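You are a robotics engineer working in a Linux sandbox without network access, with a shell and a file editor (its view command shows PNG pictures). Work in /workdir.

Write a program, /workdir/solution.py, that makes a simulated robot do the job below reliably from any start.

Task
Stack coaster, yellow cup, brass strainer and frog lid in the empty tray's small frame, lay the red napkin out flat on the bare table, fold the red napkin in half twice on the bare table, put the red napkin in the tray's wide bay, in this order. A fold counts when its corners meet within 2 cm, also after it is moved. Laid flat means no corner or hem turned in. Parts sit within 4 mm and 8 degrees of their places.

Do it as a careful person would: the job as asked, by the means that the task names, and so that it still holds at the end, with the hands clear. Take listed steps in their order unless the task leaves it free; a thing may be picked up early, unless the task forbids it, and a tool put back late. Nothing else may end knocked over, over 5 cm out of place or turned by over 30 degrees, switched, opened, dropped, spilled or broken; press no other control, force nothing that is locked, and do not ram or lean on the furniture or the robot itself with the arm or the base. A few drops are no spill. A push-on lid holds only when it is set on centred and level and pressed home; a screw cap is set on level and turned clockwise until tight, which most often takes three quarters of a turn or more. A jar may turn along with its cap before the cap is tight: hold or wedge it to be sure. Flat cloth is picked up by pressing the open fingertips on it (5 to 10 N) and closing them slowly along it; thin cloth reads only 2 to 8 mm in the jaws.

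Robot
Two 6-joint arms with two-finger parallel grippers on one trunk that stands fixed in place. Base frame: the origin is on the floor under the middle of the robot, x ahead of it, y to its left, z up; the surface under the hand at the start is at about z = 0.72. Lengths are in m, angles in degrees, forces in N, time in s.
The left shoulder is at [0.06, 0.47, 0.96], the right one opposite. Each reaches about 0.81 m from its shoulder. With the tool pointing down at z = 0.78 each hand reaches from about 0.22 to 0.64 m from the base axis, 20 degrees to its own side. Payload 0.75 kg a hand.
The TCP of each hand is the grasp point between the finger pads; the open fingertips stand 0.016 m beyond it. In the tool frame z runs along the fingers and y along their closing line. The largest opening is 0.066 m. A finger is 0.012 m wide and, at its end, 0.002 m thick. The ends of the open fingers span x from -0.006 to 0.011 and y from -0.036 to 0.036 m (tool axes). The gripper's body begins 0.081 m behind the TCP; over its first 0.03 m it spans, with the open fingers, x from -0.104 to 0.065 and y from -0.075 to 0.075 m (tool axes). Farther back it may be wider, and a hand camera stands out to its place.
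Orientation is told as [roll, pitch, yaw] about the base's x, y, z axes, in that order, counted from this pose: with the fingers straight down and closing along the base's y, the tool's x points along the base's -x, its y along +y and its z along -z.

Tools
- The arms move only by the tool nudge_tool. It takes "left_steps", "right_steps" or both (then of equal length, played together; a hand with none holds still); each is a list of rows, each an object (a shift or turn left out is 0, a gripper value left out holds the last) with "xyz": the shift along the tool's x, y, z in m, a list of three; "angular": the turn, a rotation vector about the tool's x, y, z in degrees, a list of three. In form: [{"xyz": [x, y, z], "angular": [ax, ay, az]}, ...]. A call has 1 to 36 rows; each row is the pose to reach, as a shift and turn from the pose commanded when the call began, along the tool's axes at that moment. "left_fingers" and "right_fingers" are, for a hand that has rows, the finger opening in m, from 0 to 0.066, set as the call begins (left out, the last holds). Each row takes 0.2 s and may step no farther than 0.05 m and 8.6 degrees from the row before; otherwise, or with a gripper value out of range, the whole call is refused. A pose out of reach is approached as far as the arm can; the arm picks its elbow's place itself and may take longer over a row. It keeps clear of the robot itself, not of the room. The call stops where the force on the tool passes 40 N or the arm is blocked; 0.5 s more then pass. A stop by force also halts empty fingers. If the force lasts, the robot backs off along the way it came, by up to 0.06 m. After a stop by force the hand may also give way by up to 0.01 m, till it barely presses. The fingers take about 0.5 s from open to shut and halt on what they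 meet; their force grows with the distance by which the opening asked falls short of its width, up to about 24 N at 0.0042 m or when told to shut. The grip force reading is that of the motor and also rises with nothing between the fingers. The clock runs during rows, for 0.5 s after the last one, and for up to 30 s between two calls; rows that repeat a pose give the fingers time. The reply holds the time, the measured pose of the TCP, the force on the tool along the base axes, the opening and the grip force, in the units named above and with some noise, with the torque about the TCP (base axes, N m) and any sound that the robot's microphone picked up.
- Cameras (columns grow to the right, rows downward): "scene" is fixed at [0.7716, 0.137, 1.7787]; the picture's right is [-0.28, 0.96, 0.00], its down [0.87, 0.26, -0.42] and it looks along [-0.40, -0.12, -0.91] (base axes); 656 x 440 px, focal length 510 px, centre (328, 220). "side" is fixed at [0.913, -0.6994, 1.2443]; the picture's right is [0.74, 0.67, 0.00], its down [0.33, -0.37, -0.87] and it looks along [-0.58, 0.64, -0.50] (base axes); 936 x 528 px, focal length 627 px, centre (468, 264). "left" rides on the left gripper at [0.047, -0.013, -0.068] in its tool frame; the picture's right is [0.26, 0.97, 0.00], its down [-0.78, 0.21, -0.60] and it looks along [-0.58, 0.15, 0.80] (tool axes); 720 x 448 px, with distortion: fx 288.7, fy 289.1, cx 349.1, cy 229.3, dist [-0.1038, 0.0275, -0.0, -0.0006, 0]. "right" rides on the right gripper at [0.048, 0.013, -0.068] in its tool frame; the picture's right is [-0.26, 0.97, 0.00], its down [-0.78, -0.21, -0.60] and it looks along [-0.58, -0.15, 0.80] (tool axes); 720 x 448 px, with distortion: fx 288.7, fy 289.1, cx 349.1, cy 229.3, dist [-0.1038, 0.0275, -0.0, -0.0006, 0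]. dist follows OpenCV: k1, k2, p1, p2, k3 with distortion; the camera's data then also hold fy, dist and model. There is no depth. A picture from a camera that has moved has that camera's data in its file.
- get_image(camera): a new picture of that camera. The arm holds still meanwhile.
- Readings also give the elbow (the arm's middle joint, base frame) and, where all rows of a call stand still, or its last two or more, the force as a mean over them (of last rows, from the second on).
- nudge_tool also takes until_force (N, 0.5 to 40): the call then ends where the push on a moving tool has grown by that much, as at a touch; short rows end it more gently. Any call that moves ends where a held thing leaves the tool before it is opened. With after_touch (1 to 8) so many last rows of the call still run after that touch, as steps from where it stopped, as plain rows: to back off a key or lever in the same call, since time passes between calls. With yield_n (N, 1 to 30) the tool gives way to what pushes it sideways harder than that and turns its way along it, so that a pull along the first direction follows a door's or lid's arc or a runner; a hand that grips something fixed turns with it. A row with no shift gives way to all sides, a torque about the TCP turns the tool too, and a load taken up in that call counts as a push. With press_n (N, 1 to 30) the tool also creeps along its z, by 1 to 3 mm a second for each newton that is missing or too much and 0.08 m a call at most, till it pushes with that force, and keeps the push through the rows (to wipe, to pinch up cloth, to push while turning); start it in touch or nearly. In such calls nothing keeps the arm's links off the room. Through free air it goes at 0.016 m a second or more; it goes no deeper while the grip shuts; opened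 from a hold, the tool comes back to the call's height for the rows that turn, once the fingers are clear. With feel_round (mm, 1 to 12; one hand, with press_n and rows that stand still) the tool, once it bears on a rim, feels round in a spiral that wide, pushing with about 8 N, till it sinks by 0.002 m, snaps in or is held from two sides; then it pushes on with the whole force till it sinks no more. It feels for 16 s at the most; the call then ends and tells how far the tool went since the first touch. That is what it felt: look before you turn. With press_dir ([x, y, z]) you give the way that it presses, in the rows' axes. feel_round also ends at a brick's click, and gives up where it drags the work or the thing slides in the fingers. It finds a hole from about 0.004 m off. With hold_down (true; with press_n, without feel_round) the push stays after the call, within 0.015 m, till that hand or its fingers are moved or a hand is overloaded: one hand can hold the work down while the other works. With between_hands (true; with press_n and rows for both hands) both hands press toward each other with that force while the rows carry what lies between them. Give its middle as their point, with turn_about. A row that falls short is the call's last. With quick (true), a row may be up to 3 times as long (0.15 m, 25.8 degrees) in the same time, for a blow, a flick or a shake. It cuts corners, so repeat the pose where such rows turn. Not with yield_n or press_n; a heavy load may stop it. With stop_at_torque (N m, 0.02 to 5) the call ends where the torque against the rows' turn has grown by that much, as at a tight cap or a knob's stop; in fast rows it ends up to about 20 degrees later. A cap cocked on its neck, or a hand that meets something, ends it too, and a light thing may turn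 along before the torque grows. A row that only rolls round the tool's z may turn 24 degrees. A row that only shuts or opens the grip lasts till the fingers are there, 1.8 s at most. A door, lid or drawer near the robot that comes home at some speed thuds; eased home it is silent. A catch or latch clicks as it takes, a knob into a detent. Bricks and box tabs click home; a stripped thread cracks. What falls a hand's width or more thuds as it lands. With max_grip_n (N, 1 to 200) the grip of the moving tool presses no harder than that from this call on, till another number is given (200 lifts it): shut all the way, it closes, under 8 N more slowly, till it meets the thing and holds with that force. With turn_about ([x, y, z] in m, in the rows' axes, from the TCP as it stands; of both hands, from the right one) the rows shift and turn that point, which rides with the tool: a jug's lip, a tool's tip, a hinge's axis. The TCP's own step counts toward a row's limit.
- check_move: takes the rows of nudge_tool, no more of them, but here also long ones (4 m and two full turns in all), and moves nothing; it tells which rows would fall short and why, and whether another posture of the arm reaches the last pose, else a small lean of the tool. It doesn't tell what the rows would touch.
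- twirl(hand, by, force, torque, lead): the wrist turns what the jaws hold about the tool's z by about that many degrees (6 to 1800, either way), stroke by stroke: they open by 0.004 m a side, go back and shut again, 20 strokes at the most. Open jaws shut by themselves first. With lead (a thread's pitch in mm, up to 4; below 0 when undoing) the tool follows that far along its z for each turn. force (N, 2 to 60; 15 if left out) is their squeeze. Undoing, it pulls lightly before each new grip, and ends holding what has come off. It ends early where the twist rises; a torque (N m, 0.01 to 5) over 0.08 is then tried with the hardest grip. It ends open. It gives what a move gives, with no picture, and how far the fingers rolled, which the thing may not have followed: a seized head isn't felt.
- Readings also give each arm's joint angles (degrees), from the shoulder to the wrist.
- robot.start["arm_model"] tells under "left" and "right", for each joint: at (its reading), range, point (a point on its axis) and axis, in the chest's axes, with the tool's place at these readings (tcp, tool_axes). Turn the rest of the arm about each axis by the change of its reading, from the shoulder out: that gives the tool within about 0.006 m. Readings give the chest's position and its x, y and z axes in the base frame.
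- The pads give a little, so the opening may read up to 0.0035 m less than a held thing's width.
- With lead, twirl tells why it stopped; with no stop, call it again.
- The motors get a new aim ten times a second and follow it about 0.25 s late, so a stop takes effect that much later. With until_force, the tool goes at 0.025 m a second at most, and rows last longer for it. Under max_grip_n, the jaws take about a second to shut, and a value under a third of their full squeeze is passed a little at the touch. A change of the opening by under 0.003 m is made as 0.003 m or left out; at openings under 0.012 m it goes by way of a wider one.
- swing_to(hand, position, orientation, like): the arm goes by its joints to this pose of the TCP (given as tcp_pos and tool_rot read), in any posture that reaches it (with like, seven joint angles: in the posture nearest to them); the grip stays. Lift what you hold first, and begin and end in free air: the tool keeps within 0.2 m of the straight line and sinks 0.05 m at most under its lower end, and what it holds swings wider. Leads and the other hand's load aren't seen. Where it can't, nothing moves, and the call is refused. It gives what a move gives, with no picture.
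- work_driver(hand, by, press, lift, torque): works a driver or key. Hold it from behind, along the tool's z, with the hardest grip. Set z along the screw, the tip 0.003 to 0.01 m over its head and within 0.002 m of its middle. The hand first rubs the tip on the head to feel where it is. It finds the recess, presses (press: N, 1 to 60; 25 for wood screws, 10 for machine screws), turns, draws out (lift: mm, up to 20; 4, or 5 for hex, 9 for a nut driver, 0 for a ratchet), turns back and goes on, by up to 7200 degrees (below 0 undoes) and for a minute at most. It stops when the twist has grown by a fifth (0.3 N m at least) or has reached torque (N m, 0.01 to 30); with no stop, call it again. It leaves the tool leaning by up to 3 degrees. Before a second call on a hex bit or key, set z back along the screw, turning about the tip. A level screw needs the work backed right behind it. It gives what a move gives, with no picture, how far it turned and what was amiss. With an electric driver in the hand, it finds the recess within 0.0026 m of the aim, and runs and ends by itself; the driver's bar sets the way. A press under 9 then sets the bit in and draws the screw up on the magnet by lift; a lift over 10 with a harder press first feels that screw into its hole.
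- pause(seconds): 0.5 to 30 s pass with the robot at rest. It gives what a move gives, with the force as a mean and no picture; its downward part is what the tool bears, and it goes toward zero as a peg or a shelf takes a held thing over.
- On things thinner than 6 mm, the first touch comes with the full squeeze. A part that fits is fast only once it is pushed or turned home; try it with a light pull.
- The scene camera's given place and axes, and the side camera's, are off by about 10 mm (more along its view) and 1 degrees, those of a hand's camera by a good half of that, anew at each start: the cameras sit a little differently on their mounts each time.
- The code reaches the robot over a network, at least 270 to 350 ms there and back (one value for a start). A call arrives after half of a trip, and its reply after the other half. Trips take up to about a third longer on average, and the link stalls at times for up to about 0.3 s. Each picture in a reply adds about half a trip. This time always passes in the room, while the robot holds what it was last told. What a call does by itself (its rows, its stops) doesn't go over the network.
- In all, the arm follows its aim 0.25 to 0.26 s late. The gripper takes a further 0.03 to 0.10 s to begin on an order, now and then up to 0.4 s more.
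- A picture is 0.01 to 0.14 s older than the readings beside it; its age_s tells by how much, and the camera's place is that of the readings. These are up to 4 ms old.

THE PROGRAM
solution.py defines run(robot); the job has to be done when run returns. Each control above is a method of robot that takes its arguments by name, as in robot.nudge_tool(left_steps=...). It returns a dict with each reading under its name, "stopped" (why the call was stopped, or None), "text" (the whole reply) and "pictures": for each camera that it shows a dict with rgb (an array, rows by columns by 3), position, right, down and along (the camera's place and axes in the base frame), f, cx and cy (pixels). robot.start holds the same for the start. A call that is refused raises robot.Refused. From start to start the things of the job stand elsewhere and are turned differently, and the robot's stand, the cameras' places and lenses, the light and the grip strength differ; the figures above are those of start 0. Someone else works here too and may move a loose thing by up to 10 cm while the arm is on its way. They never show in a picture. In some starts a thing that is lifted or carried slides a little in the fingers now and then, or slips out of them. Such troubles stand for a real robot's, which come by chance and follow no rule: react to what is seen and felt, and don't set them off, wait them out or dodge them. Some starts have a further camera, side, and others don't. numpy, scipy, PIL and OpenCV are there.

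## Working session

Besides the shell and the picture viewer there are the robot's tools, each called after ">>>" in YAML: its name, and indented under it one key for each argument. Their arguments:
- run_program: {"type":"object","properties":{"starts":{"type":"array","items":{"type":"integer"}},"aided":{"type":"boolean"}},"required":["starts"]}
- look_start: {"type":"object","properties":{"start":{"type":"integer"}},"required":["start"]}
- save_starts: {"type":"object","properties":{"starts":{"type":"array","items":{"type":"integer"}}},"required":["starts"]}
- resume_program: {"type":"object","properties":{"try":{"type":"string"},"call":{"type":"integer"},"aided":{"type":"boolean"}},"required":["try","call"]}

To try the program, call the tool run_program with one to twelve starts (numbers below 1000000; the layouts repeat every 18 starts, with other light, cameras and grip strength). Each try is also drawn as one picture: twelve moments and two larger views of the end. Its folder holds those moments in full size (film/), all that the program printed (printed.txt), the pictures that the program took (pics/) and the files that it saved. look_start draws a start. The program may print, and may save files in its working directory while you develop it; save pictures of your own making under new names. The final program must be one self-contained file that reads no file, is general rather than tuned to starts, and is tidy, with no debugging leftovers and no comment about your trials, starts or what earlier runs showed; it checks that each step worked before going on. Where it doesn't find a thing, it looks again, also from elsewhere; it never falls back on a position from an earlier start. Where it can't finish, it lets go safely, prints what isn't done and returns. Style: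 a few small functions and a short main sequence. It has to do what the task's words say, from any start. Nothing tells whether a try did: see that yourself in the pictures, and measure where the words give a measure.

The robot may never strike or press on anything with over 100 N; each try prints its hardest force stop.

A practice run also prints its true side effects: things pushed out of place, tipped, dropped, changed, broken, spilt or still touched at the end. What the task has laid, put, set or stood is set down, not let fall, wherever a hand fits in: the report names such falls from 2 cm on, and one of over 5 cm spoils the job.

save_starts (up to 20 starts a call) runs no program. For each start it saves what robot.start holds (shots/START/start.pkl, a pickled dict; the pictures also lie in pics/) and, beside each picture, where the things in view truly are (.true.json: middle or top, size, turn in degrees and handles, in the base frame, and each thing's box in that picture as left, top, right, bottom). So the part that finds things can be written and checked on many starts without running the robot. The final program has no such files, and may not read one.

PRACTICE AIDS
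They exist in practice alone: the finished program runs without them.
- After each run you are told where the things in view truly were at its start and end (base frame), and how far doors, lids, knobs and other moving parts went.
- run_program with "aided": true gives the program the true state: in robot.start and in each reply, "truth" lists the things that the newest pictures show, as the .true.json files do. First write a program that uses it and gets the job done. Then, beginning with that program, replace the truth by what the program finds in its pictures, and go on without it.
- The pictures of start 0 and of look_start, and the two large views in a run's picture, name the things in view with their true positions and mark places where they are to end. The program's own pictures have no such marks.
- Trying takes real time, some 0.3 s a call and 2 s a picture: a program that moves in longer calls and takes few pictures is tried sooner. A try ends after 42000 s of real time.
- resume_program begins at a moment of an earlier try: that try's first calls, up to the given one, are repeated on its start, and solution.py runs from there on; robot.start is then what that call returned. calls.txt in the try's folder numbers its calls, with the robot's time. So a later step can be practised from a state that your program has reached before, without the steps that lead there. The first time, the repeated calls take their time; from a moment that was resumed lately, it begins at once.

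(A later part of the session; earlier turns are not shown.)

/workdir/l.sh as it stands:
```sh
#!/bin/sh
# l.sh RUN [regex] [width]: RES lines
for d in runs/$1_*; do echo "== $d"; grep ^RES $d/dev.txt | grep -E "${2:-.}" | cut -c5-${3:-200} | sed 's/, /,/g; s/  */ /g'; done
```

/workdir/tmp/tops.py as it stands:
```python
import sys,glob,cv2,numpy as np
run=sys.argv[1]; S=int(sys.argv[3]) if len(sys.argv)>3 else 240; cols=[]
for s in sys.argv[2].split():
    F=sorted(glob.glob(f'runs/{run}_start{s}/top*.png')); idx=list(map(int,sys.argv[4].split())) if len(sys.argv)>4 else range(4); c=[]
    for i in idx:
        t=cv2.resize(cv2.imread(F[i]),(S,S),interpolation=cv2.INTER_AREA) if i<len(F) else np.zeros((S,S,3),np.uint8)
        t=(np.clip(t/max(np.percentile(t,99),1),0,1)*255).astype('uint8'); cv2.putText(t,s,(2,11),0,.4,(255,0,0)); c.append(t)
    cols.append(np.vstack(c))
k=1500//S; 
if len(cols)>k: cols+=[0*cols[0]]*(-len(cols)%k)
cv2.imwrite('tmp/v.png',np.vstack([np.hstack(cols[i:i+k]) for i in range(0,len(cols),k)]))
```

>>> run_program:
  starts: [141,156,157,158,159,160,161,162,163,164,166,173]
  aided: true

```text
start 141: the program ran to its end; ended at 50 s after 17 calls; force stops 0; side effects: none; picture: runs/215_start141/film.png
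truly, at the start (base frame, m): wooden coaster middle [0.642, 0.342, 0.728], turned 5.0 degrees; yellow guest cup middle [0.613, 0.081, 0.745], turned -7.0 degrees; brass strainer middle [0.472, 0.174, 0.736], turned 147.0 degrees; frog lid middle [0.515, 0.046, 0.737], turned 133.0 degrees; red napkin middle [0.484, -0.222, 0.738], its own corners [[0.42, -0.137, 0.749], [0.394, -0.273, 0.748], [0.549, -0.308, 0.725], [0.568, -0.159, 0.73]], 31% lying open; bare table top [0.543, 0.09, 0.72], turned -90.0 degrees; tray's wide bay top [0.435, 0.414, 0.726], turned -90.0 degrees; guest tray middle [0.435, 0.37, 0.728], turned -90.0 degrees; bamboo dish middle [0.486, -0.223, 0.731], turned -99.0 degrees
truly, at the end (base frame, m): wooden coaster middle [0.642, 0.342, 0.728], turned 5.0 degrees; yellow guest cup middle [0.613, 0.081, 0.745], turned -7.0 degrees; brass strainer middle [0.472, 0.174, 0.736], turned 147.0 degrees; frog lid middle [0.515, 0.046, 0.737], turned 133.0 degrees; red napkin middle [0.484, -0.222, 0.738], its own corners [[0.42, -0.137, 0.749], [0.394, -0.273, 0.748], [0.549, -0.308, 0.725], [0.568, -0.159, 0.73]], 31% lying open; bare table top [0.543, 0.09, 0.72], turned -90.0 degrees; tray's wide bay top [0.435, 0.414, 0.726], turned -90.0 degrees; guest tray middle [0.435, 0.37, 0.728], turned -90.0 degrees; bamboo dish middle [0.486, -0.223, 0.731], turned -99.0 degrees

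start 156: the program ran to its end; ended at 423 s after 198 calls; force stops 0; side effects: none; picture: runs/215_start156/film.png
truly, at the start (base frame, m): wooden coaster middle [0.642, 0.348, 0.728], turned 148.0 degrees; yellow guest cup middle [0.649, 0.216, 0.745], turned 34.0 degrees; brass strainer middle [0.412, 0.226, 0.736], turned 47.0 degrees; frog lid middle [0.557, 0.168, 0.737], turned 86.0 degrees; red napkin middle [0.606, -0.19, 0.738], its own corners [[0.508, -0.15, 0.749], [0.556, -0.28, 0.748], [0.706, -0.231, 0.725], [0.646, -0.093, 0.73]], 32% lying open; bare table top [0.593, 0.14, 0.72], turned -90.0 degrees; tray's wide bay top [0.485, 0.464, 0.726], turned -90.0 degrees; guest tray middle [0.485, 0.42, 0.728], turned -90.0 degrees; bamboo dish middle [0.609, -0.19, 0.731], turned -68.0 degrees; spare wooden slat middle [0.791, 0.485, 0.886], turned -90.0 degrees
truly, at the end (base frame, m): wooden coaster middle [0.484, 0.325, 0.734], turned -90.0 degrees; yellow guest cup middle [0.485, 0.325, 0.765], turned 9.0 degrees; brass strainer middle [0.485, 0.325, 0.784], turned 62.0 degrees; frog lid middle [0.484, 0.326, 0.811], turned 118.0 degrees; red napkin middle [0.497, 0.095, 0.723], its own corners [[0.636, 0.238, 0.721], [0.365, 0.217, 0.721], [0.367, -0.04, 0.727], [0.631, -0.028, 0.723]], 89% lying open; bare table top [0.593, 0.14, 0.72], turned -90.0 degrees; tray's wide bay top [0.485, 0.464, 0.726], turned -90.0 degrees; guest tray middle [0.485, 0.42, 0.728], turned -90.0 degrees; bamboo dish middle [0.609, -0.19, 0.731], turned -68.0 degrees

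start 157: the program ran to its end; ended at 694 s after 353 calls; force stops 0; side effects: none; picture: runs/215_start157/film.png
truly, at the start (base frame, m): wooden coaster middle [0.427, 0.164, 0.728], turned 154.0 degrees; yellow guest cup middle [0.625, 0.213, 0.745], turned 80.0 degrees; brass strainer middle [0.518, 0.205, 0.736], turned 169.0 degrees; frog lid middle [0.614, 0.354, 0.737], turned -107.0 degrees; red napkin middle [0.493, -0.187, 0.738], its own corners [[0.414, -0.117, 0.749], [0.416, -0.255, 0.748], [0.574, -0.259, 0.725], [0.563, -0.108, 0.73]], 31% lying open; bare table top [0.493, 0.14, 0.72], turned -90.0 degrees; tray's wide bay top [0.385, 0.464, 0.726], turned -90.0 degrees; guest tray middle [0.385, 0.42, 0.728], turned -90.0 degrees; bamboo dish middle [0.496, -0.188, 0.731], turned -87.0 degrees; spare wooden slat middle [0.691, 0.485, 0.886], turned -90.0 degrees; white tea cup middle [0.702, 0.558, 0.872], turned 145.0 degrees; white-rimmed tasting cup middle [0.795, 0.253, 0.754], turned -160.0 degrees
truly, at the end (base frame, m): wooden coaster middle [0.384, 0.327, 0.734], turned -90.0 degrees; yellow guest cup middle [0.383, 0.327, 0.765], turned 38.0 degrees; brass strainer middle [0.384, 0.328, 0.784], turned 175.0 degrees; frog lid middle [0.384, 0.327, 0.811], turned -69.0 degrees; red napkin middle [0.379, 0.435, 0.736], its own corners [[0.451, 0.525, 0.727], [0.425, 0.501, 0.727], [0.416, 0.501, 0.732], [0.414, 0.52, 0.73]], 28% lying open; bare table top [0.493, 0.14, 0.72], turned -90.0 degrees; tray's wide bay top [0.385, 0.464, 0.726], turned -90.0 degrees; guest tray middle [0.385, 0.42, 0.728], turned -90.0 degrees; bamboo dish middle [0.496, -0.188, 0.731], turned -87.0 degrees
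truly, parts that move: tea scale tare button slides from 0 (shut) to 2 (open) mm: -0 at the start, -0 to -0 on the way, -0 at the end

start 158: the program ran to its end; ended at 797 s after 428 calls; force stops 0; side effects: none; picture: runs/215_start158/film.png
truly, at the start (base frame, m): wooden coaster middle [0.545, 0.385, 0.728], turned -138.0 degrees; yellow guest cup middle [0.568, 0.152, 0.745], turned 175.0 degrees; brass strainer middle [0.452, 0.167, 0.736], turned -127.0 degrees; frog lid middle [0.362, 0.115, 0.737], turned -78.0 degrees; red napkin middle [0.384, -0.202, 0.738], its own corners [[0.315, -0.122, 0.749], [0.299, -0.259, 0.748], [0.456, -0.283, 0.725], [0.464, -0.133, 0.73]], 31% lying open; bare table top [0.493, 0.14, 0.72], turned -90.0 degrees; tray's wide bay top [0.385, 0.464, 0.726], turned -90.0 degrees; guest tray middle [0.385, 0.42, 0.728], turned -90.0 degrees; bamboo dish middle [0.387, -0.203, 0.731], turned -94.0 degrees; spare wooden slat middle [0.691, 0.485, 0.886], turned -90.0 degrees
truly, at the end (base frame, m): wooden coaster middle [0.386, 0.324, 0.734], turned -90.0 degrees; yellow guest cup middle [0.385, 0.324, 0.765], turned 150.0 degrees; brass strainer middle [0.384, 0.323, 0.784], turned -113.0 degrees; frog lid middle [0.384, 0.323, 0.811], turned -34.0 degrees; red napkin middle [0.385, 0.465, 0.731], its own corners [[0.47, 0.525, 0.73], [0.446, 0.51, 0.728], [0.457, 0.515, 0.733], [0.444, 0.526, 0.732]], 27% lying open; bare table top [0.493, 0.14, 0.72], turned -90.0 degrees; tray's wide bay top [0.385, 0.464, 0.726], turned -90.0 degrees; bamboo dish middle [0.387, -0.203, 0.731], turned -94.0 degrees; guest tray middle [0.385, 0.42, 0.728], turned -90.0 degrees
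truly, parts that move: tea scale tare button slides from 0 (shut) to 2 (open) mm: -0 at the start, -0 to -0 on the way, -0 at the end

start 159: the program ran to its end; ended at 85 s after 35 calls; force stops 0; side effects: none; picture: runs/215_start159/film.png
truly, at the start (base frame, m): wooden coaster middle [0.642, 0.342, 0.728], turned 5.0 degrees; yellow guest cup middle [0.613, 0.081, 0.745], turned -7.0 degrees; brass strainer middle [0.472, 0.174, 0.736], turned 147.0 degrees; frog lid middle [0.515, 0.046, 0.737], turned 133.0 degrees; red napkin middle [0.484, -0.222, 0.738], its own corners [[0.42, -0.137, 0.749], [0.394, -0.273, 0.748], [0.549, -0.308, 0.725], [0.568, -0.159, 0.73]], 31% lying open; bare table top [0.543, 0.09, 0.72], turned -90.0 degrees; tray's wide bay top [0.435, 0.414, 0.726], turned -90.0 degrees; guest tray middle [0.435, 0.37, 0.728], turned -90.0 degrees; bamboo dish middle [0.486, -0.223, 0.731], turned -99.0 degrees
truly, at the end (base frame, m): wooden coaster middle [0.602, 0.284, 0.728], turned 1.0 degrees; yellow guest cup middle [0.613, 0.081, 0.745], turned -7.0 degrees; brass strainer middle [0.472, 0.174, 0.736], turned 147.0 degrees; frog lid middle [0.515, 0.046, 0.737], turned 133.0 degrees; red napkin middle [0.484, -0.222, 0.738], its own corners [[0.42, -0.137, 0.749], [0.394, -0.273, 0.748], [0.549, -0.308, 0.725], [0.568, -0.159, 0.73]], 31% lying open; bare table top [0.543, 0.09, 0.72], turned -90.0 degrees; tray's wide bay top [0.435, 0.414, 0.726], turned -90.0 degrees; guest tray middle [0.435, 0.37, 0.728], turned -90.0 degrees; bamboo dish middle [0.486, -0.223, 0.731], turned -99.0 degrees

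start 160: the program ran to its end; ended at 819 s after 455 calls; force stops 0; side effects: none; picture: runs/215_start160/film.png
truly, at the start (base frame, m): wooden coaster middle [0.504, 0.226, 0.728], turned 80.0 degrees; yellow guest cup middle [0.518, -0.031, 0.745], turned -127.0 degrees; brass strainer middle [0.461, 0.059, 0.736], turned -8.0 degrees; frog lid middle [0.292, 0.017, 0.737], turned 68.0 degrees; red napkin middle [0.444, -0.344, 0.738], its own corners [[0.369, -0.27, 0.749], [0.364, -0.408, 0.748], [0.522, -0.419, 0.725], [0.518, -0.268, 0.73]], 31% lying open; bare table top [0.443, -0.01, 0.72], turned -90.0 degrees; tray's wide bay top [0.335, 0.314, 0.726], turned -90.0 degrees; bamboo dish middle [0.447, -0.345, 0.731], turned -90.0 degrees; guest tray middle [0.335, 0.27, 0.728], turned -90.0 degrees; spare wooden slat middle [0.641, 0.335, 0.886], turned -90.0 degrees; box lid middle [0.57, -0.58, 0.806], turned -85.0 degrees; tea serving jug middle [0.763, -0.319, 0.764], turned -130.0 degrees; black tasting cup middle [0.774, -0.18, 0.756], turned 125.0 degrees
truly, at the end (base frame, m): wooden coaster middle [0.336, 0.171, 0.734], turned 90.0 degrees; yellow guest cup middle [0.337, 0.17, 0.765], turned -158.0 degrees; brass strainer middle [0.335, 0.171, 0.784], turned -10.0 degrees; frog lid middle [0.334, 0.171, 0.811], turned 46.0 degrees; red napkin middle [0.343, 0.31, 0.737], its own corners [[0.394, 0.391, 0.728], [0.372, 0.376, 0.731], [0.408, 0.353, 0.73], [0.403, 0.373, 0.728]], 24% lying open; bare table top [0.443, -0.01, 0.72], turned -90.0 degrees; tray's wide bay top [0.335, 0.31, 0.726], turned -90.0 degrees; guest tray middle [0.335, 0.266, 0.728], turned -90.0 degrees; bamboo dish middle [0.448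, -0.348, 0.731], turned -89.0 degrees
truly, parts that move: tea scale tare button slides from 0 (shut) to 2 (open) mm: -0 at the start, -0 to -0 on the way, -0 at the end

start 161: the program ran to its end; ended at 668 s after 356 calls; force stops 0; side effects: none; picture: runs/215_start161/film.png
truly, at the start (base frame, m): wooden coaster middle [0.534, 0.303, 0.728], turned 107.0 degrees; yellow guest cup middle [0.534, 0.176, 0.745], turned 163.0 degrees; brass strainer middle [0.458, 0.067, 0.736], turned 55.0 degrees; frog lid middle [0.287, 0.162, 0.737], turned -83.0 degrees; red napkin middle [0.323, -0.311, 0.738], its own corners [[0.264, -0.223, 0.749], [0.231, -0.357, 0.748], [0.383, -0.4, 0.725], [0.41, -0.252, 0.73]], 31% lying open; bare table top [0.443, 0.09, 0.72], turned -90.0 degrees; tray's wide bay top [0.335, 0.414, 0.726], turned -90.0 degrees; guest tray middle [0.335, 0.37, 0.728], turned -90.0 degrees; spare wooden slat middle [0.641, 0.435, 0.886], turned -90.0 degrees; white tea cup middle [0.652, 0.508, 0.872], turned 145.0 degrees; bamboo dish middle [0.326, -0.312, 0.731], turned -102.0 degrees; purple-banded tea cup middle [0.615, 0.585, 0.876], turned 171.0 degrees; wide white-rimmed tea cup middle [0.71, 0.532, 0.838], turned -176.0 degrees; white-rimmed tasting cup middle [0.745, 0.203, 0.754], turned -160.0 degrees; frog tomato figurine middle [0.725, 0.546, 0.873], turned -143.0 degrees; rose-glazed tea cup middle [0.68, 0.586, 0.837], turned -135.0 degrees
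truly, at the end (base frame, m): wooden coaster middle [0.336, 0.275, 0.734], turned 90.0 degrees; yellow guest cup middle [0.336, 0.274, 0.765], turned 159.0 degrees; brass strainer middle [0.336, 0.273, 0.784], turned 66.0 degrees; frog lid middle [0.336, 0.274, 0.811], turned -37.0 degrees; red napkin middle [0.341, 0.421, 0.732], its own corners [[0.416, 0.482, 0.729], [0.41, 0.478, 0.727], [0.413, 0.47, 0.73], [0.415, 0.474, 0.729]], 26% lying open; bare table top [0.443, 0.09, 0.72], turned -90.0 degrees; tray's wide bay top [0.335, 0.414, 0.726], turned -90.0 degrees; bamboo dish middle [0.326, -0.312, 0.731], turned -102.0 degrees; guest tray middle [0.335, 0.37, 0.728], turned -90.0 degrees
truly, parts that move: tea scale tare button slides from 0 (shut) to 2 (open) mm: -0 at the start, -0 to -0 on the way, -0 at the end

start 162: the program ran to its end; ended at 636 s after 330 calls; force stops 0; side effects: none; picture: runs/215_start162/film.png
truly, at the start (base frame, m): wooden coaster middle [0.597, 0.286, 0.728], turned 164.0 degrees; yellow guest cup middle [0.587, 0.156, 0.745], turned 103.0 degrees; brass strainer middle [0.428, 0.124, 0.736], turned 94.0 degrees; frog lid middle [0.366, 0.035, 0.737], turned -45.0 degrees; red napkin middle [0.399, -0.296, 0.738], its own corners [[0.318, -0.228, 0.749], [0.323, -0.365, 0.748], [0.481, -0.365, 0.725], [0.466, -0.215, 0.73]], 31% lying open; bare table top [0.493, 0.04, 0.72], turned -90.0 degrees; tray's wide bay top [0.385, 0.364, 0.726], turned -90.0 degrees; guest tray middle [0.385, 0.32, 0.728], turned -90.0 degrees; bamboo dish middle [0.401, -0.297, 0.731], turned -86.0 degrees; spare wooden slat middle [0.692, 0.385, 0.886], turned -90.0 degrees
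truly, at the end (base frame, m): wooden coaster middle [0.385, 0.226, 0.734], turned -91.0 degrees; yellow guest cup middle [0.385, 0.225, 0.765], turned 67.0 degrees; brass strainer middle [0.385, 0.225, 0.784], turned 100.0 degrees; frog lid middle [0.384, 0.225, 0.811], turned 6.0 degrees; red napkin middle [0.396, 0.357, 0.73], its own corners [[0.465, 0.432, 0.73], [0.464, 0.423, 0.728], [0.46, 0.419, 0.733], [0.458, 0.423, 0.73]], 26% lying open; bare table top [0.493, 0.04, 0.72], turned -90.0 degrees; tray's wide bay top [0.385, 0.364, 0.726], turned -90.0 degrees; guest tray middle [0.385, 0.32, 0.728], turned -90.0 degrees; bamboo dish middle [0.402, -0.297, 0.731], turned -86.0 degrees

start 163: the program ran to its end; ended at 712 s after 374 calls; force stops 0; side effects: none; picture: runs/215_start163/film.png
truly, at the start (base frame, m): wooden coaster middle [0.575, 0.3, 0.728], turned -81.0 degrees; yellow guest cup middle [0.564, 0.192, 0.745], turned -87.0 degrees; brass strainer middle [0.48, 0.098, 0.736], turned -136.0 degrees; frog lid middle [0.374, 0.106, 0.737], turned -177.0 degrees; red napkin middle [0.407, -0.265, 0.738], its own corners [[0.317, -0.209, 0.749], [0.343, -0.345, 0.748], [0.499, -0.321, 0.725], [0.462, -0.175, 0.73]], 31% lying open; bare table top [0.493, 0.04, 0.72], turned -90.0 degrees; tray's wide bay top [0.385, 0.364, 0.726], turned -90.0 degrees; guest tray middle [0.385, 0.32, 0.728], turned -90.0 degrees; bamboo dish middle [0.41, -0.265, 0.731], turned -77.0 degrees; spare wooden slat middle [0.692, 0.385, 0.886], turned -90.0 degrees
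truly, at the end (base frame, m): wooden coaster middle [0.386, 0.225, 0.734], turned 90.0 degrees; yellow guest cup middle [0.385, 0.226, 0.765], turned -94.0 degrees; brass strainer middle [0.386, 0.225, 0.784], turned -132.0 degrees; frog lid middle [0.385, 0.224, 0.811], turned -131.0 degrees; red napkin middle [0.395, 0.361, 0.73], its own corners [[0.46, 0.435, 0.73], [0.46, 0.428, 0.73], [0.455, 0.427, 0.732], [0.456, 0.432, 0.731]], 26% lying open; bare table top [0.493, 0.04, 0.72], turned -90.0 degrees; tray's wide bay top [0.385, 0.363, 0.726], turned -90.0 degrees; guest tray middle [0.385, 0.319, 0.728], turned -90.0 degrees; bamboo dish middle [0.41, -0.265, 0.731], turned -77.0 degrees

start 164: the program ran to its end; ended at 906 s after 473 calls; force stops 0; side effects: none; picture: runs/215_start164/film.png
truly, at the start (base frame, m): wooden coaster middle [0.743, 0.305, 0.728], turned 52.0 degrees; yellow guest cup middle [0.667, 0.168, 0.745], turned 3.0 degrees; brass strainer middle [0.491, 0.064, 0.736], turned -88.0 degrees; frog lid middle [0.484, 0.175, 0.737], turned -159.0 degrees; red napkin middle [0.527, -0.272, 0.738], its own corners [[0.443, -0.208, 0.749], [0.455, -0.345, 0.748], [0.613, -0.337, 0.725], [0.591, -0.188, 0.73]], 31% lying open; bare table top [0.593, 0.09, 0.72], turned -90.0 degrees; tray's wide bay top [0.485, 0.414, 0.726], turned -90.0 degrees; bamboo dish middle [0.53, -0.273, 0.731], turned -83.0 degrees
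truly, at the end (base frame, m): wooden coaster middle [0.486, 0.275, 0.734], turned 89.0 degrees; yellow guest cup middle [0.487, 0.274, 0.765], turned -27.0 degrees; brass strainer middle [0.485, 0.275, 0.784], turned -69.0 degrees; frog lid middle [0.484, 0.274, 0.811], turned 161.0 degrees; red napkin middle [0.494, 0.402, 0.73], its own corners [[0.552, 0.477, 0.737], [0.543, 0.45, 0.726], [0.548, 0.473, 0.741], [0.547, 0.479, 0.737]], 26% lying open; bare table top [0.593, 0.09, 0.72], turned -90.0 degrees; tray's wide bay top [0.485, 0.414, 0.726], turned -90.0 degrees; guest tray middle [0.485, 0.37, 0.728], turned -90.0 degrees

start 166: the program ran to its end; ended at 796 s after 432 calls; force stops 0; side effects: none; picture: runs/215_start166/film.png
truly, at the start (base frame, m): wooden coaster middle [0.579, 0.25, 0.728], turned 118.0 degrees; yellow guest cup middle [0.596, 0.135, 0.745], turned -98.0 degrees; brass strainer middle [0.511, 0.093, 0.736], turned 33.0 degrees; frog lid middle [0.367, -0.012, 0.737], turned 26.0 degrees; red napkin middle [0.424, -0.329, 0.738], its own corners [[0.364, -0.242, 0.749], [0.333, -0.376, 0.748], [0.486, -0.417, 0.725], [0.511, -0.268, 0.73]], 31% lying open; bare table top [0.493, 0.04, 0.72], turned -90.0 degrees; tray's wide bay top [0.385, 0.364, 0.726], turned -90.0 degrees; guest tray middle [0.385, 0.32, 0.728], turned -90.0 degrees; bamboo dish middle [0.427, -0.33, 0.731], turned -101.0 degrees
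truly, at the end (base frame, m): wooden coaster middle [0.384, 0.225, 0.734], turned 89.0 degrees; yellow guest cup middle [0.384, 0.225, 0.765], turned -144.0 degrees; brass strainer middle [0.385, 0.226, 0.784], turned 37.0 degrees; frog lid middle [0.384, 0.225, 0.811], turned 76.0 degrees; red napkin middle [0.387, 0.361, 0.731], its own corners [[0.452, 0.444, 0.732], [0.439, 0.435, 0.727], [0.44, 0.429, 0.73], [0.427, 0.438, 0.728]], 27% lying open; bare table top [0.493, 0.04, 0.72], turned -90.0 degrees; tray's wide bay top [0.385, 0.364, 0.726], turned -90.0 degrees; guest tray middle [0.385, 0.32, 0.728], turned -90.0 degrees; bamboo dish middle [0.427, -0.33, 0.731], turned -101.0 degrees
truly, parts that move: tea scale tare button slides from 0 (shut) to 2 (open) mm: -0 at the start, -0 to -0 on the way, -0 at the end

start 173: the program ran to its end; ended at 787 s after 424 calls; force stops 0; side effects: none; picture: runs/215_start173/film.png
truly, at the start (base frame, m): wooden coaster middle [0.56, 0.356, 0.728], turned -164.0 degrees; yellow guest cup middle [0.623, 0.191, 0.745], turned 65.0 degrees; brass strainer middle [0.452, 0.204, 0.736], turned 111.0 degrees; frog lid middle [0.376, 0.208, 0.737], turned -87.0 degrees; red napkin middle [0.473, -0.171, 0.738], its own corners [[0.427, -0.076, 0.749], [0.376, -0.204, 0.748], [0.52, -0.268, 0.725], [0.568, -0.125, 0.73]], 31% lying open; bare table top [0.493, 0.14, 0.72], turned -90.0 degrees; tray's wide bay top [0.385, 0.464, 0.726], turned -90.0 degrees; guest tray middle [0.385, 0.42, 0.728], turned -90.0 degrees; spare wooden slat middle [0.691, 0.485, 0.886], turned -90.0 degrees; white tea cup middle [0.702, 0.558, 0.872], turned 145.0 degrees; purple-banded tea cup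 middle [0.665, 0.635, 0.876], turned 171.0 degrees; bamboo dish middle [0.475, -0.173, 0.731], turned -110.0 degrees; frog tomato figurine middle [0.775, 0.596, 0.873], turned -143.0 degrees; rose-glazed tea cup middle [0.73, 0.636, 0.837], turned -135.0 degrees; koi mug middle [0.752, 0.674, 0.896], turned 145.0 degrees; white-rimmed tasting cup middle [0.795, 0.253, 0.754], turned -160.0 degrees
truly, at the end (base frame, m): wooden coaster middle [0.384, 0.325, 0.734], turned -90.0 degrees; yellow guest cup middle [0.384, 0.325, 0.765], turned 61.0 degrees; brass strainer middle [0.384, 0.324, 0.784], turned 119.0 degrees; frog lid middle [0.384, 0.325, 0.811], turned -66.0 degrees; red napkin middle [0.389, 0.466, 0.73], its own corners [[0.464, 0.532, 0.728], [0.461, 0.523, 0.727], [0.459, 0.522, 0.73], [0.463, 0.526, 0.729]], 27% lying open; bare table top [0.493, 0.14, 0.72], turned -90.0 degrees; tray's wide bay top [0.385, 0.464, 0.726], turned -90.0 degrees; guest tray middle [0.384, 0.42, 0.728], turned -90.0 degrees; bamboo dish middle [0.475, -0.173, 0.731], turned -110.0 degrees
truly, parts that move: tea scale tare button slides from 0 (shut) to 2 (open) mm: -0 at the start, -0 to -0 on the way, -0 at the end
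```

```bash
cd /workdir; ./l.sh 215 '^RES (laid|F1|pinch |  *d . END|  *d . no|F2|STOW|Trouble|Error)' 125 | sed -E 's/ x \[.*//; s/ y \[.*//; s/ box.*//'
```

```text
== runs/215_start141
Trouble cannot find the strainer
== runs/215_start156
Trouble the napkin does not lie flat
== runs/215_start157
laid [1,2,3,0] [261,254,265,272] [363,380] [1,17,6,1] (0.89,0.737)
pinch [1.7,1.7] hand [1,1] moved [9,-13,13,-10] now [-119,119,-118,124]
 d 0 END T-B [[20,18],[7,4]]
 d l END T-B [[37,12],[9,-6]]
 d e END T-B [[26,23],[13,-4]]
 d 0 END T-B [[27,20],[10,-4]]
F1 True T-B left [28,16,0] right [11,-5,4]
F2 True 3D 49 xy 49 [[-33,2,2],[16,9,1],[7,1,8],[11,-14,10]]
STOW 3D 42 xy 42 [[-2,-11,7],[25,13,7],[-13,8,10],[-11,-11,12]]
== runs/215_start158
laid [1,2,3,0] [258,249,263,268] [343,389] [3,2,16,3] (0.88,0.744)
pinch [5.7,8.4] hand [2,1] moved [10,-12,15,-8] now [-113,120,-119,121]
pinch [1.9,2.1] hand [0,3] moved [16,-11,9,-6] now [-106,123,-122,117]
 d 0 END T-B [[25,25],[8,14]]
 d l END T-B [[28,22],[4,12]]
 d e END T-B [[25,25],[5,11]]
 d 0 END T-B [[25,26],[7,13]]
F1 True T-B left [23,26,3] right [6,14,1]
F2 True 3D 33 xy 33 [[-13,-13,2],[12,9,2],[-7,4,4],[8,-1,6]]
STOW 3D 28 xy 28 [[-8,-9,8],[16,6,10],[-10,7,12],[3,-4,13]]
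== runs/215_start159
Trouble no clear way for the arms
== runs/215_start160
laid [1,2,3,0] [266,247,264,271] [354,386] [8,6,3,5] (0.92,0.733)
pinch [1.9,1.5] hand [0,1] moved [22,-40,11,-8] now [-109,93,-120,125]
pinch [1.5,1.5] hand [2,0] moved [14,11,11,-12] now [-98,118,-120,123]
pinch [1.9,1.5] hand [0,3] moved [16,5,11,-6] now [-100,127,-119,124]
 d 0 END T-B [[37,12],[5,-7]]
 d e END T-B [[37,10],[1,-8]]
 d l END T-B [[39,9],[1,-10]]
 d 0 END T-B [[35,12],[2,-8]]
F1 True T-B left [36,12,0] right [2,-8,2]
F2 True 3D 39 xy 39 [[-28,-4,3],[9,6,1],[9,6,2],[11,-8,2]]
STOW 3D 42 xy 42 [[-22,3,11],[0,18,8],[9,0,8],[14,-20,10]]
== runs/215_start161
laid [1,2,3,0] [271,260,260,270] [373,378] [2,6,6,7] (0.92,0.738)
pinch [4.2,1.9] hand [0,1] moved [13,-15,5,-10] now [-123,120,-125,120]
pinch [1.9,1.6] hand [1,2] moved [12,-10,9,-7] now [-122,121,-120,122]
 d 0 END T-B [[11,2],[9,12]]
 d l END T-B [[17,0],[5,7]]
 d e END T-B [[13,2],[4,7]]
 d 0 END T-B [[8,6],[9,11]]
F1 True T-B left [8,6,7] right [9,12,5]
F2 True 3D 17 xy 17 [[-8,-1,1],[1,3,1],[0,1,2],[9,-3,1]]
STOW 3D 12 xy 12 [[-4,2,7],[3,6,9],[2,-2,9],[-1,-6,10]]
== runs/215_start162
laid [1,2,3,0] [268,265,267,274] [369,390] [1,9,4,4] (0.91,0.733)
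pinch [1.7,1.7] hand [0,1] moved [10,-13,12,-12] now [-122,123,-119,123]
 d 0 END T-B [[7,7],[7,13]]
 d e END T-B [[7,6],[5,11]]
 d l END T-B [[14,4],[4,9]]
 d 0 END T-B [[7,7],[6,11]]
F1 True T-B left [7,7,5] right [6,12,3]
F2 True 3D 10 xy 9 [[-2,-5,1],[4,3,3],[-5,1,3],[3,-1,6]]
STOW 3D 14 xy 13 [[2,-1,8],[3,8,10],[-4,-1,10],[-2,-5,13]]
== runs/215_start163
laid [1,2,3,0] [266,269,262,273] [371,386] [1,9,7,6] (0.93,0.735)
pinch [4.8,1.8] hand [-1,3] moved [15,-16,9,-10] now [-117,119,-125,118]
 d 0 END T-B [[6,4],[1,8]]
 d e END T-B [[7,4],[1,7]]
 d l END T-B [[9,2],[1,5]]
 d 0 END T-B [[6,4],[1,7]]
F1 True T-B left [5,4,4] right [1,7,5]
F2 True 3D 7 xy 7 [[-3,-4,2],[2,1,4],[-2,3,4],[1,0,5]]
STOW 3D 9 xy 9 [[2,-3,10],[2,5,10],[-2,2,11],[-3,-4,12]]
== runs/215_start164
laid [1,2,3,0] [262,244,269,266] [348,387] [11,15,2,3] (0.92,0.735)
pinch [0.0,0.0] hand [2,3] moved [-5,-14,-7,-12] now [-129,122,-145,119]
pinch [1.9,0.0] hand [3,2] moved [17,-11,-11,-14] now [-108,122,-148,119]
pinch [7.1,1.9] hand [-1,2] moved [9,-13,13,-15] now [-108,119,-125,119]
 d 0 END T-B [[24,25],[2,8]]
 d l END T-B [[25,20],[0,8]]
 d e END T-B [[24,19],[0,9]]
 d 0 END T-B [[24,21],[0,8]]
F1 True T-B left [23,20,16] right [0,9,3]
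F2 True 3D 40 xy 38 [[-14,-23,0],[6,3,6],[1,12,5],[8,7,16]]
STOW 3D 31 xy 29 [[-5,-20,6],[5,7,17],[-1,9,17],[1,3,21]]
== runs/215_start166
laid [1,2,3,0] [276,264,257,269] [367,385] [5,10,2,4] (0.93,0.739)
pinch [0.0,2.7] hand [3,1] moved [-11,-22,13,-7] now [-152,113,-118,119]
pinch [1.7,2.9] hand [1,2] moved [14,-14,10,-3] now [-122,121,-119,122]
pinch [1.7,1.9] hand [1,1] moved [14,-11,11,-7] now [-121,121,-120,119]
 d 0 END T-B [[25,15],[10,7]]
 d l END T-B [[31,12],[6,4]]
 d e END T-B [[27,14],[6,5]]
 d 0 END T-B [[24,15],[7,8]]
F1 True T-B left [24,14,3] right [6,9,2]
F2 True 3D 26 xy 26 [[-7,-5,1],[14,4,2],[-13,4,2],[6,-4,3]]
STOW 3D 26 xy 25 [[-1,-2,7],[13,8,12],[-13,2,8],[1,-8,10]]
== runs/215_start173
laid [1,2,3,0] [270,267,256,275] [372,383] [2,10,2,3] (0.9,0.74)
pinch [1.7,3.2] hand [2,-1] moved [15,-10,1,-24] now [-119,127,-123,108]
pinch [2.0,4.3] hand [1,-1] moved [13,-13,7,-2] now [-120,123,-107,123]
pinch [2.0,1.7] hand [0,3] moved [12,-15,9,-2] now [-119,123,-117,127]
 d 0 END T-B [[9,8],[10,11]]
 d e END T-B [[11,8],[6,10]]
 d l END T-B [[13,7],[7,9]]
 d 0 END T-B [[10,11],[9,11]]
F1 True T-B left [10,8,3] right [9,11,2]
F2 True 3D 12 xy 12 [[-6,-6,1],[1,4,1],[3,3,2],[1,0,3]]
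STOW 3D 11 xy 11 [[-1,-3,7],[2,6,8],[1,0,9],[-3,-4,10]]
```

```bash
cd /workdir; for s in 157 158 160 164 166 162 163 156; do echo == $s; grep ^RES runs/215_start$s/dev.txt | grep -E ' d 0|sweep|spread|drawn' | head -12 | cut -c5-170 | sed 's/, /,/g; s/  */ /g' | awk '/ d 0/{n++} n<=3'; done; python3 tmp/tops.py 215 '157 158 160 164 166 163' 300 '0 1'
```

```text
== 157
 sweep True [('l',0.0017,'hd14 t10>14',[3,-4,-2],[[17,-8,-4]]),('r',0.0015,'hd-257 t40>103',[6,1,-2],[[12,-6,-19]])]
 spread [261. 253. 261. 273.] [374. 367.] [1,11,29,6] (0.86,0.749) 0.121 [0.0017,0.0015]
 drawn l [9,11]
 drawn r [13,9]
 d 0 hang T-B [[18,21],[21,5]] y [16,37,-8,-3] x [-25,-7,-6,15] z [36,38,26,29] [235]
 d 0 mid T-B [[43,25],[23,9]] y [15,40,-5,4] x [-3,40,50,73] z [1,1,1,3] [237]
 d 0 END T-B [[20,18],[7,4]] y [19,37,-7,-3] x [90,110,113,120] z [7,1,1,8] [237]
== 158
 sweep True [('l',0.0019,'hd7 t10>7',[1,-4,1],[[17,-11,0]]),('r',0.0017,'hd-259 t25>101',[4,3,-2],[[17,-2,-24]])]
 spread [273. 248. 251. 269.] [384. 351.] [3,7,33,18] (0.84,0.753) 0.121 [0.0019,0.0017]
 sweep True [('l',0.0095,'hd-32 t10>-32',[3,-5,1],[[13,-5,-8]]),('r',0.0019,'hd37 t10>37',[2,-1,-3],[[17,1,-6]])]
 spread [251. 259. 259. 268.] [389. 343.] [2,6,10,16] (0.84,0.745) 0.121 [0.0084,0.0019]
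 drawn l [10,8]
 drawn r [6]
 drawn l [8]
 drawn r [6,6]
 d 0 hang T-B [[17,29],[29,8]] y [-1,28,-10,-2] x [4,21,-1,28] z [38,25,30,40] [241]
 d 0 mid T-B [[29,28],[20,13]] y [3,31,-12,1] x [35,64,40,60] z [8,2,6,2] [241]
 d 0 END T-B [[25,25],[8,14]] y [4,29,-17,-3] x [99,124,105,113] z [2,2,8,11] [241]
== 160
 sweep True [('l',0.0019,'hd23 t10>23',[1,-3,1],[[17,-8,-2]]),('r',0.0015,'hd-265 t10>95',[3,3,-2],[[12,-1,-9]])]
 spread [273. 255. 262. 271.] [383. 367.] [5,13,16,4] (0.89,0.742) 0.121 [0.0015,0.0015]
 drawn l [23,37]
 drawn r [7,8]
 drawn l [11,-10]
 drawn r [11,9]
 drawn l [20,-7]
 drawn r [9,5]
 d 0 hang T-B [[28,12],[13,-6]] y [6,18,-4,-10] x [-2,26,2,15] z [49,20,24,27] [243]
 d 0 mid T-B [[45,14],[9,-4]] y [4,18,-7,-11] x [23,68,49,58] z [1,3,1,2] [243]
 d 0 END T-B [[37,12],[5,-7]] y [6,18,-6,-13] x [95,132,114,119] z [2,3,1,3] [242]
== 164
 sweep True [('l',0.0015,'hd19 t10>19',[1,-5,-2],[[18,-1,-5]]),('r',0.0019,'hd-264 t45>96',[6,-3,-2],[[14,-1,-19]])]
 spread [269. 258. 261. 266.] [381. 364.] [3,21,31,3] (0.88,0.751) 0.121 [0.0015,0.0019]
 drawn l [-6,12]
 drawn r [-10,12]
 drawn l [17,12]
 drawn r [-13,12]
 drawn l [11,10]
 drawn r [16,17]
 d 0 hang T-B [[26,27],[3,11]] y [-13,14,-28,-17] x [-6,20,15,18] z [44,32,32,35] [244]
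 d 0 mid T-B [[37,25],[6,8]] y [-15,10,-26,-18] x [37,74,55,61] z [0,1,1,1] [242]
 d 0 END T-B [[24,25],[2,8]] y [-12,13,-31,-23] x [100,124,111,113] z [0,15,1,6] [239]
== 166
 sweep True [('l',0.0015,'hd-11 t10>-11',[4,-7,-2],[[16,-14,-4]]),('r',0.0017,'hd-232 t15>128',[2,3,-1],[[11,1,-13]])]
 spread [267. 267. 253. 270.] [382. 366.] [4,20,23,2] (0.87,0.75) 0.121 [0.0014,0.0015]
 drawn l [-13,21]
 drawn r [7,5]
 drawn l [15,12]
 drawn r [8,3]
 drawn l [16,10]
 drawn r [11,7]
 d 0 hang T-B [[27,17],[13,9]] y [-4,13,-7,2] x [-15,12,-8,5] z [41,31,32,33] [261]
 d 0 mid T-B [[28,21],[13,6]] y [-5,16,-4,2] x [28,56,42,55] z [1,3,1,1] [262]
 d 0 END T-B [[25,15],[10,7]] y [-1,14,-7,0] x [94,119,104,114] z [1,4,5,5] [262]
== 162
 sweep True [('l',0.0017,'hd10 t10>10',[1,-4,0],[[17,-5,-2]]),('r',0.0017,'hd-265 t20>95',[5,2,-2],[[16,-1,-24]])]
 spread [267. 253. 261. 275.] [383. 363.] [4,3,31,4] (0.87,0.751) 0.121 [0.0017,0.0017]
 drawn l [10]
 drawn r [10]
 d 0 hang T-B [[17,13],[26,9]] y [20,33,-9,0] x [5,22,-9,17] z [29,31,29,29] [240]
 d 0 mid T-B [[15,12],[17,11]] y [20,32,-12,-1] x [51,66,45,62] z [3,3,1,1] [241]
 d 0 END T-B [[7,7],[7,13]] y [24,31,-16,-3] x [116,123,112,119] z [4,9,5,8] [239]
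== 163
 sweep True [('l',0.0018,'hd-14 t10>-14',[3,-2,-1],[[19,-2,-10]]),('r',0.0011,'hd-248 t10>112',[3,2,-2],[[10,0,-10]])]
 spread [268. 263. 260. 274.] [385. 368.] [6,15,18,7] (0.89,0.745) 0.121 [0.0018,0.0011]
 drawn l [15,12]
 drawn r [5,12]
 d 0 hang T-B [[7,2],[12,11]] y [-1,1,-19,-8] x [11,18,11,23] z [30,27,30,35] [260]
 d 0 mid T-B [[10,6],[12,9]] y [-2,4,-17,-8] x [56,66,52,64] z [1,3,1,2] [261]
 d 0 END T-B [[6,4],[1,8]] y [-1,3,-20,-12] x [117,123,114,115] z [8,12,3,10] [260]
== 156
 sweep True [('l',0.0018,'hd-18 t10>-18',[1,2,-2],[[15,-1,-4]]),('r',0.0018,'hd-256 t30>104',[3,2,-3],[[20,-6,-10]])]
 spread [265. 261. 263. 266.] [385. 361.] [1,11,12,3] (0.87,0.74) 0.121 [0.0017,0.0018]
```

View /workdir/tmp/v.png

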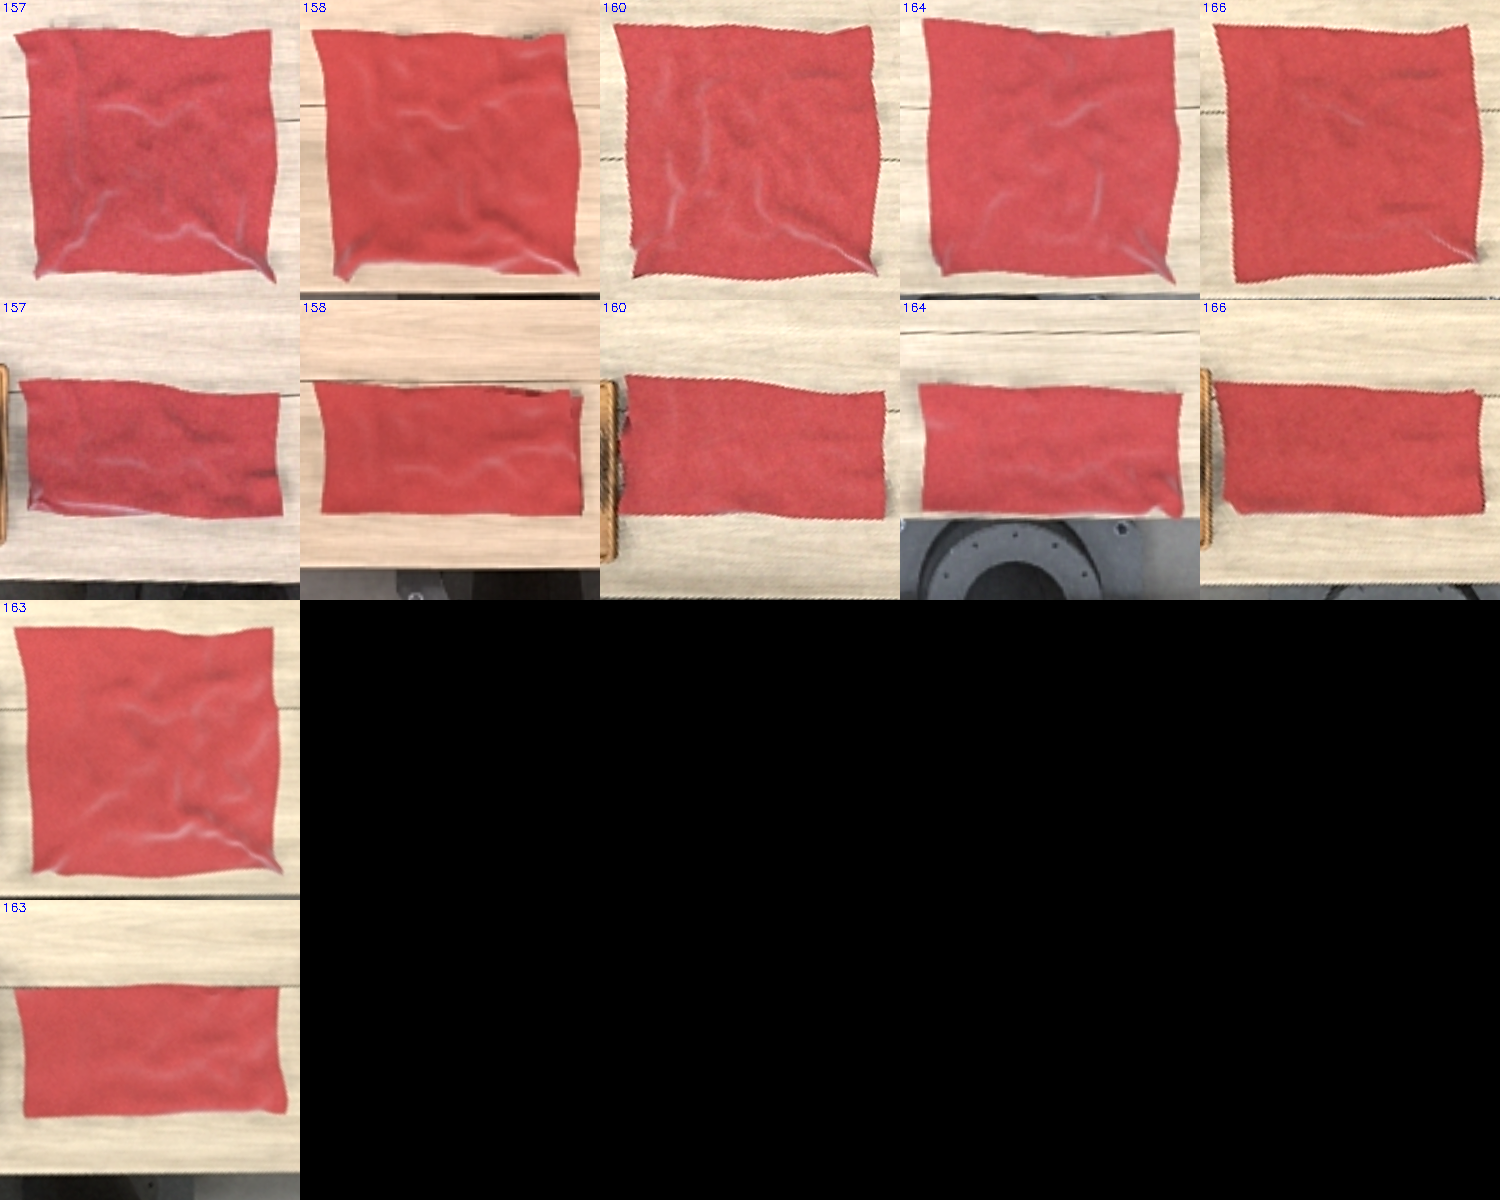

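```bash
cd /workdir; cat tmp/ev.py; python3 tmp/ev.py 215 '157 166 158 164 160 163' 'd 0 (hang|mid)' '0 1' left 0 4
```

```text
import sys,glob,re
from PIL import Image,ImageDraw
import numpy as np
# ev.py RUN 'starts' 'event' 'which occurrences' camera offset cols box gamma: the picture of a camera next to log events
run,starts,ev,which,cam=sys.argv[1:6]; off=int(sys.argv[6]); cols=int(sys.argv[7]); box=eval(sys.argv[8]) if len(sys.argv)>8 else None; g=float(sys.argv[9]) if len(sys.argv)>9 else .75
ims=[]
for s in starts.split():
    d=f'runs/{run}_start{s}'; L=open(d+'/dev.txt').read().split('\n'); F=sorted([f for f in glob.glob(d+'/pics/*.png') if '/000_' not in f],key=lambda f:int(f.split('/')[-1].split('_')[0]))
    pl=[i for i,l in enumerate(L) if re.match(r'#\d+ pic',l)]; F=F[-len(pl):]; C=[(i,f) for i,f in zip(pl,F) if re.search(cam,f.split('/')[-1])]
    E=[i for i,l in enumerate(L) if re.match(r'RES +'+ev,l)]
    for w in map(int,which.split()):
        if w>=len(E) or -w>len(E): ims.append(None); continue
        k=sum(i<E[w] for i,_ in C)-1+off; ims.append((s,C[k][1]) if 0<=k<len(C) else None)
f0=[x for x in ims if x][0][1]; b=box or (0,0,*Image.open(f0).size); w=1500//cols; h=w*(b[3]-b[1])//(b[2]-b[0]); W=Image.new('RGB',(w*cols,h*((len(ims)+cols-1)//cols)))
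for i,x in enumerate(ims):
    if not x: continue
    m=Image.fromarray(((np.asarray(Image.open(x[1]).convert('RGB').crop(box).resize((w,h),Image.LANCZOS))/255.)**g*255).astype('uint8')); ImageDraw.Draw(m).text((3,3),x[0]+':'+x[1].split('/')[-1][:-4],fill=(0,255,0)); W.paste(m,(i%cols*w,i//cols*h))
W.save('tmp/v.png')
```

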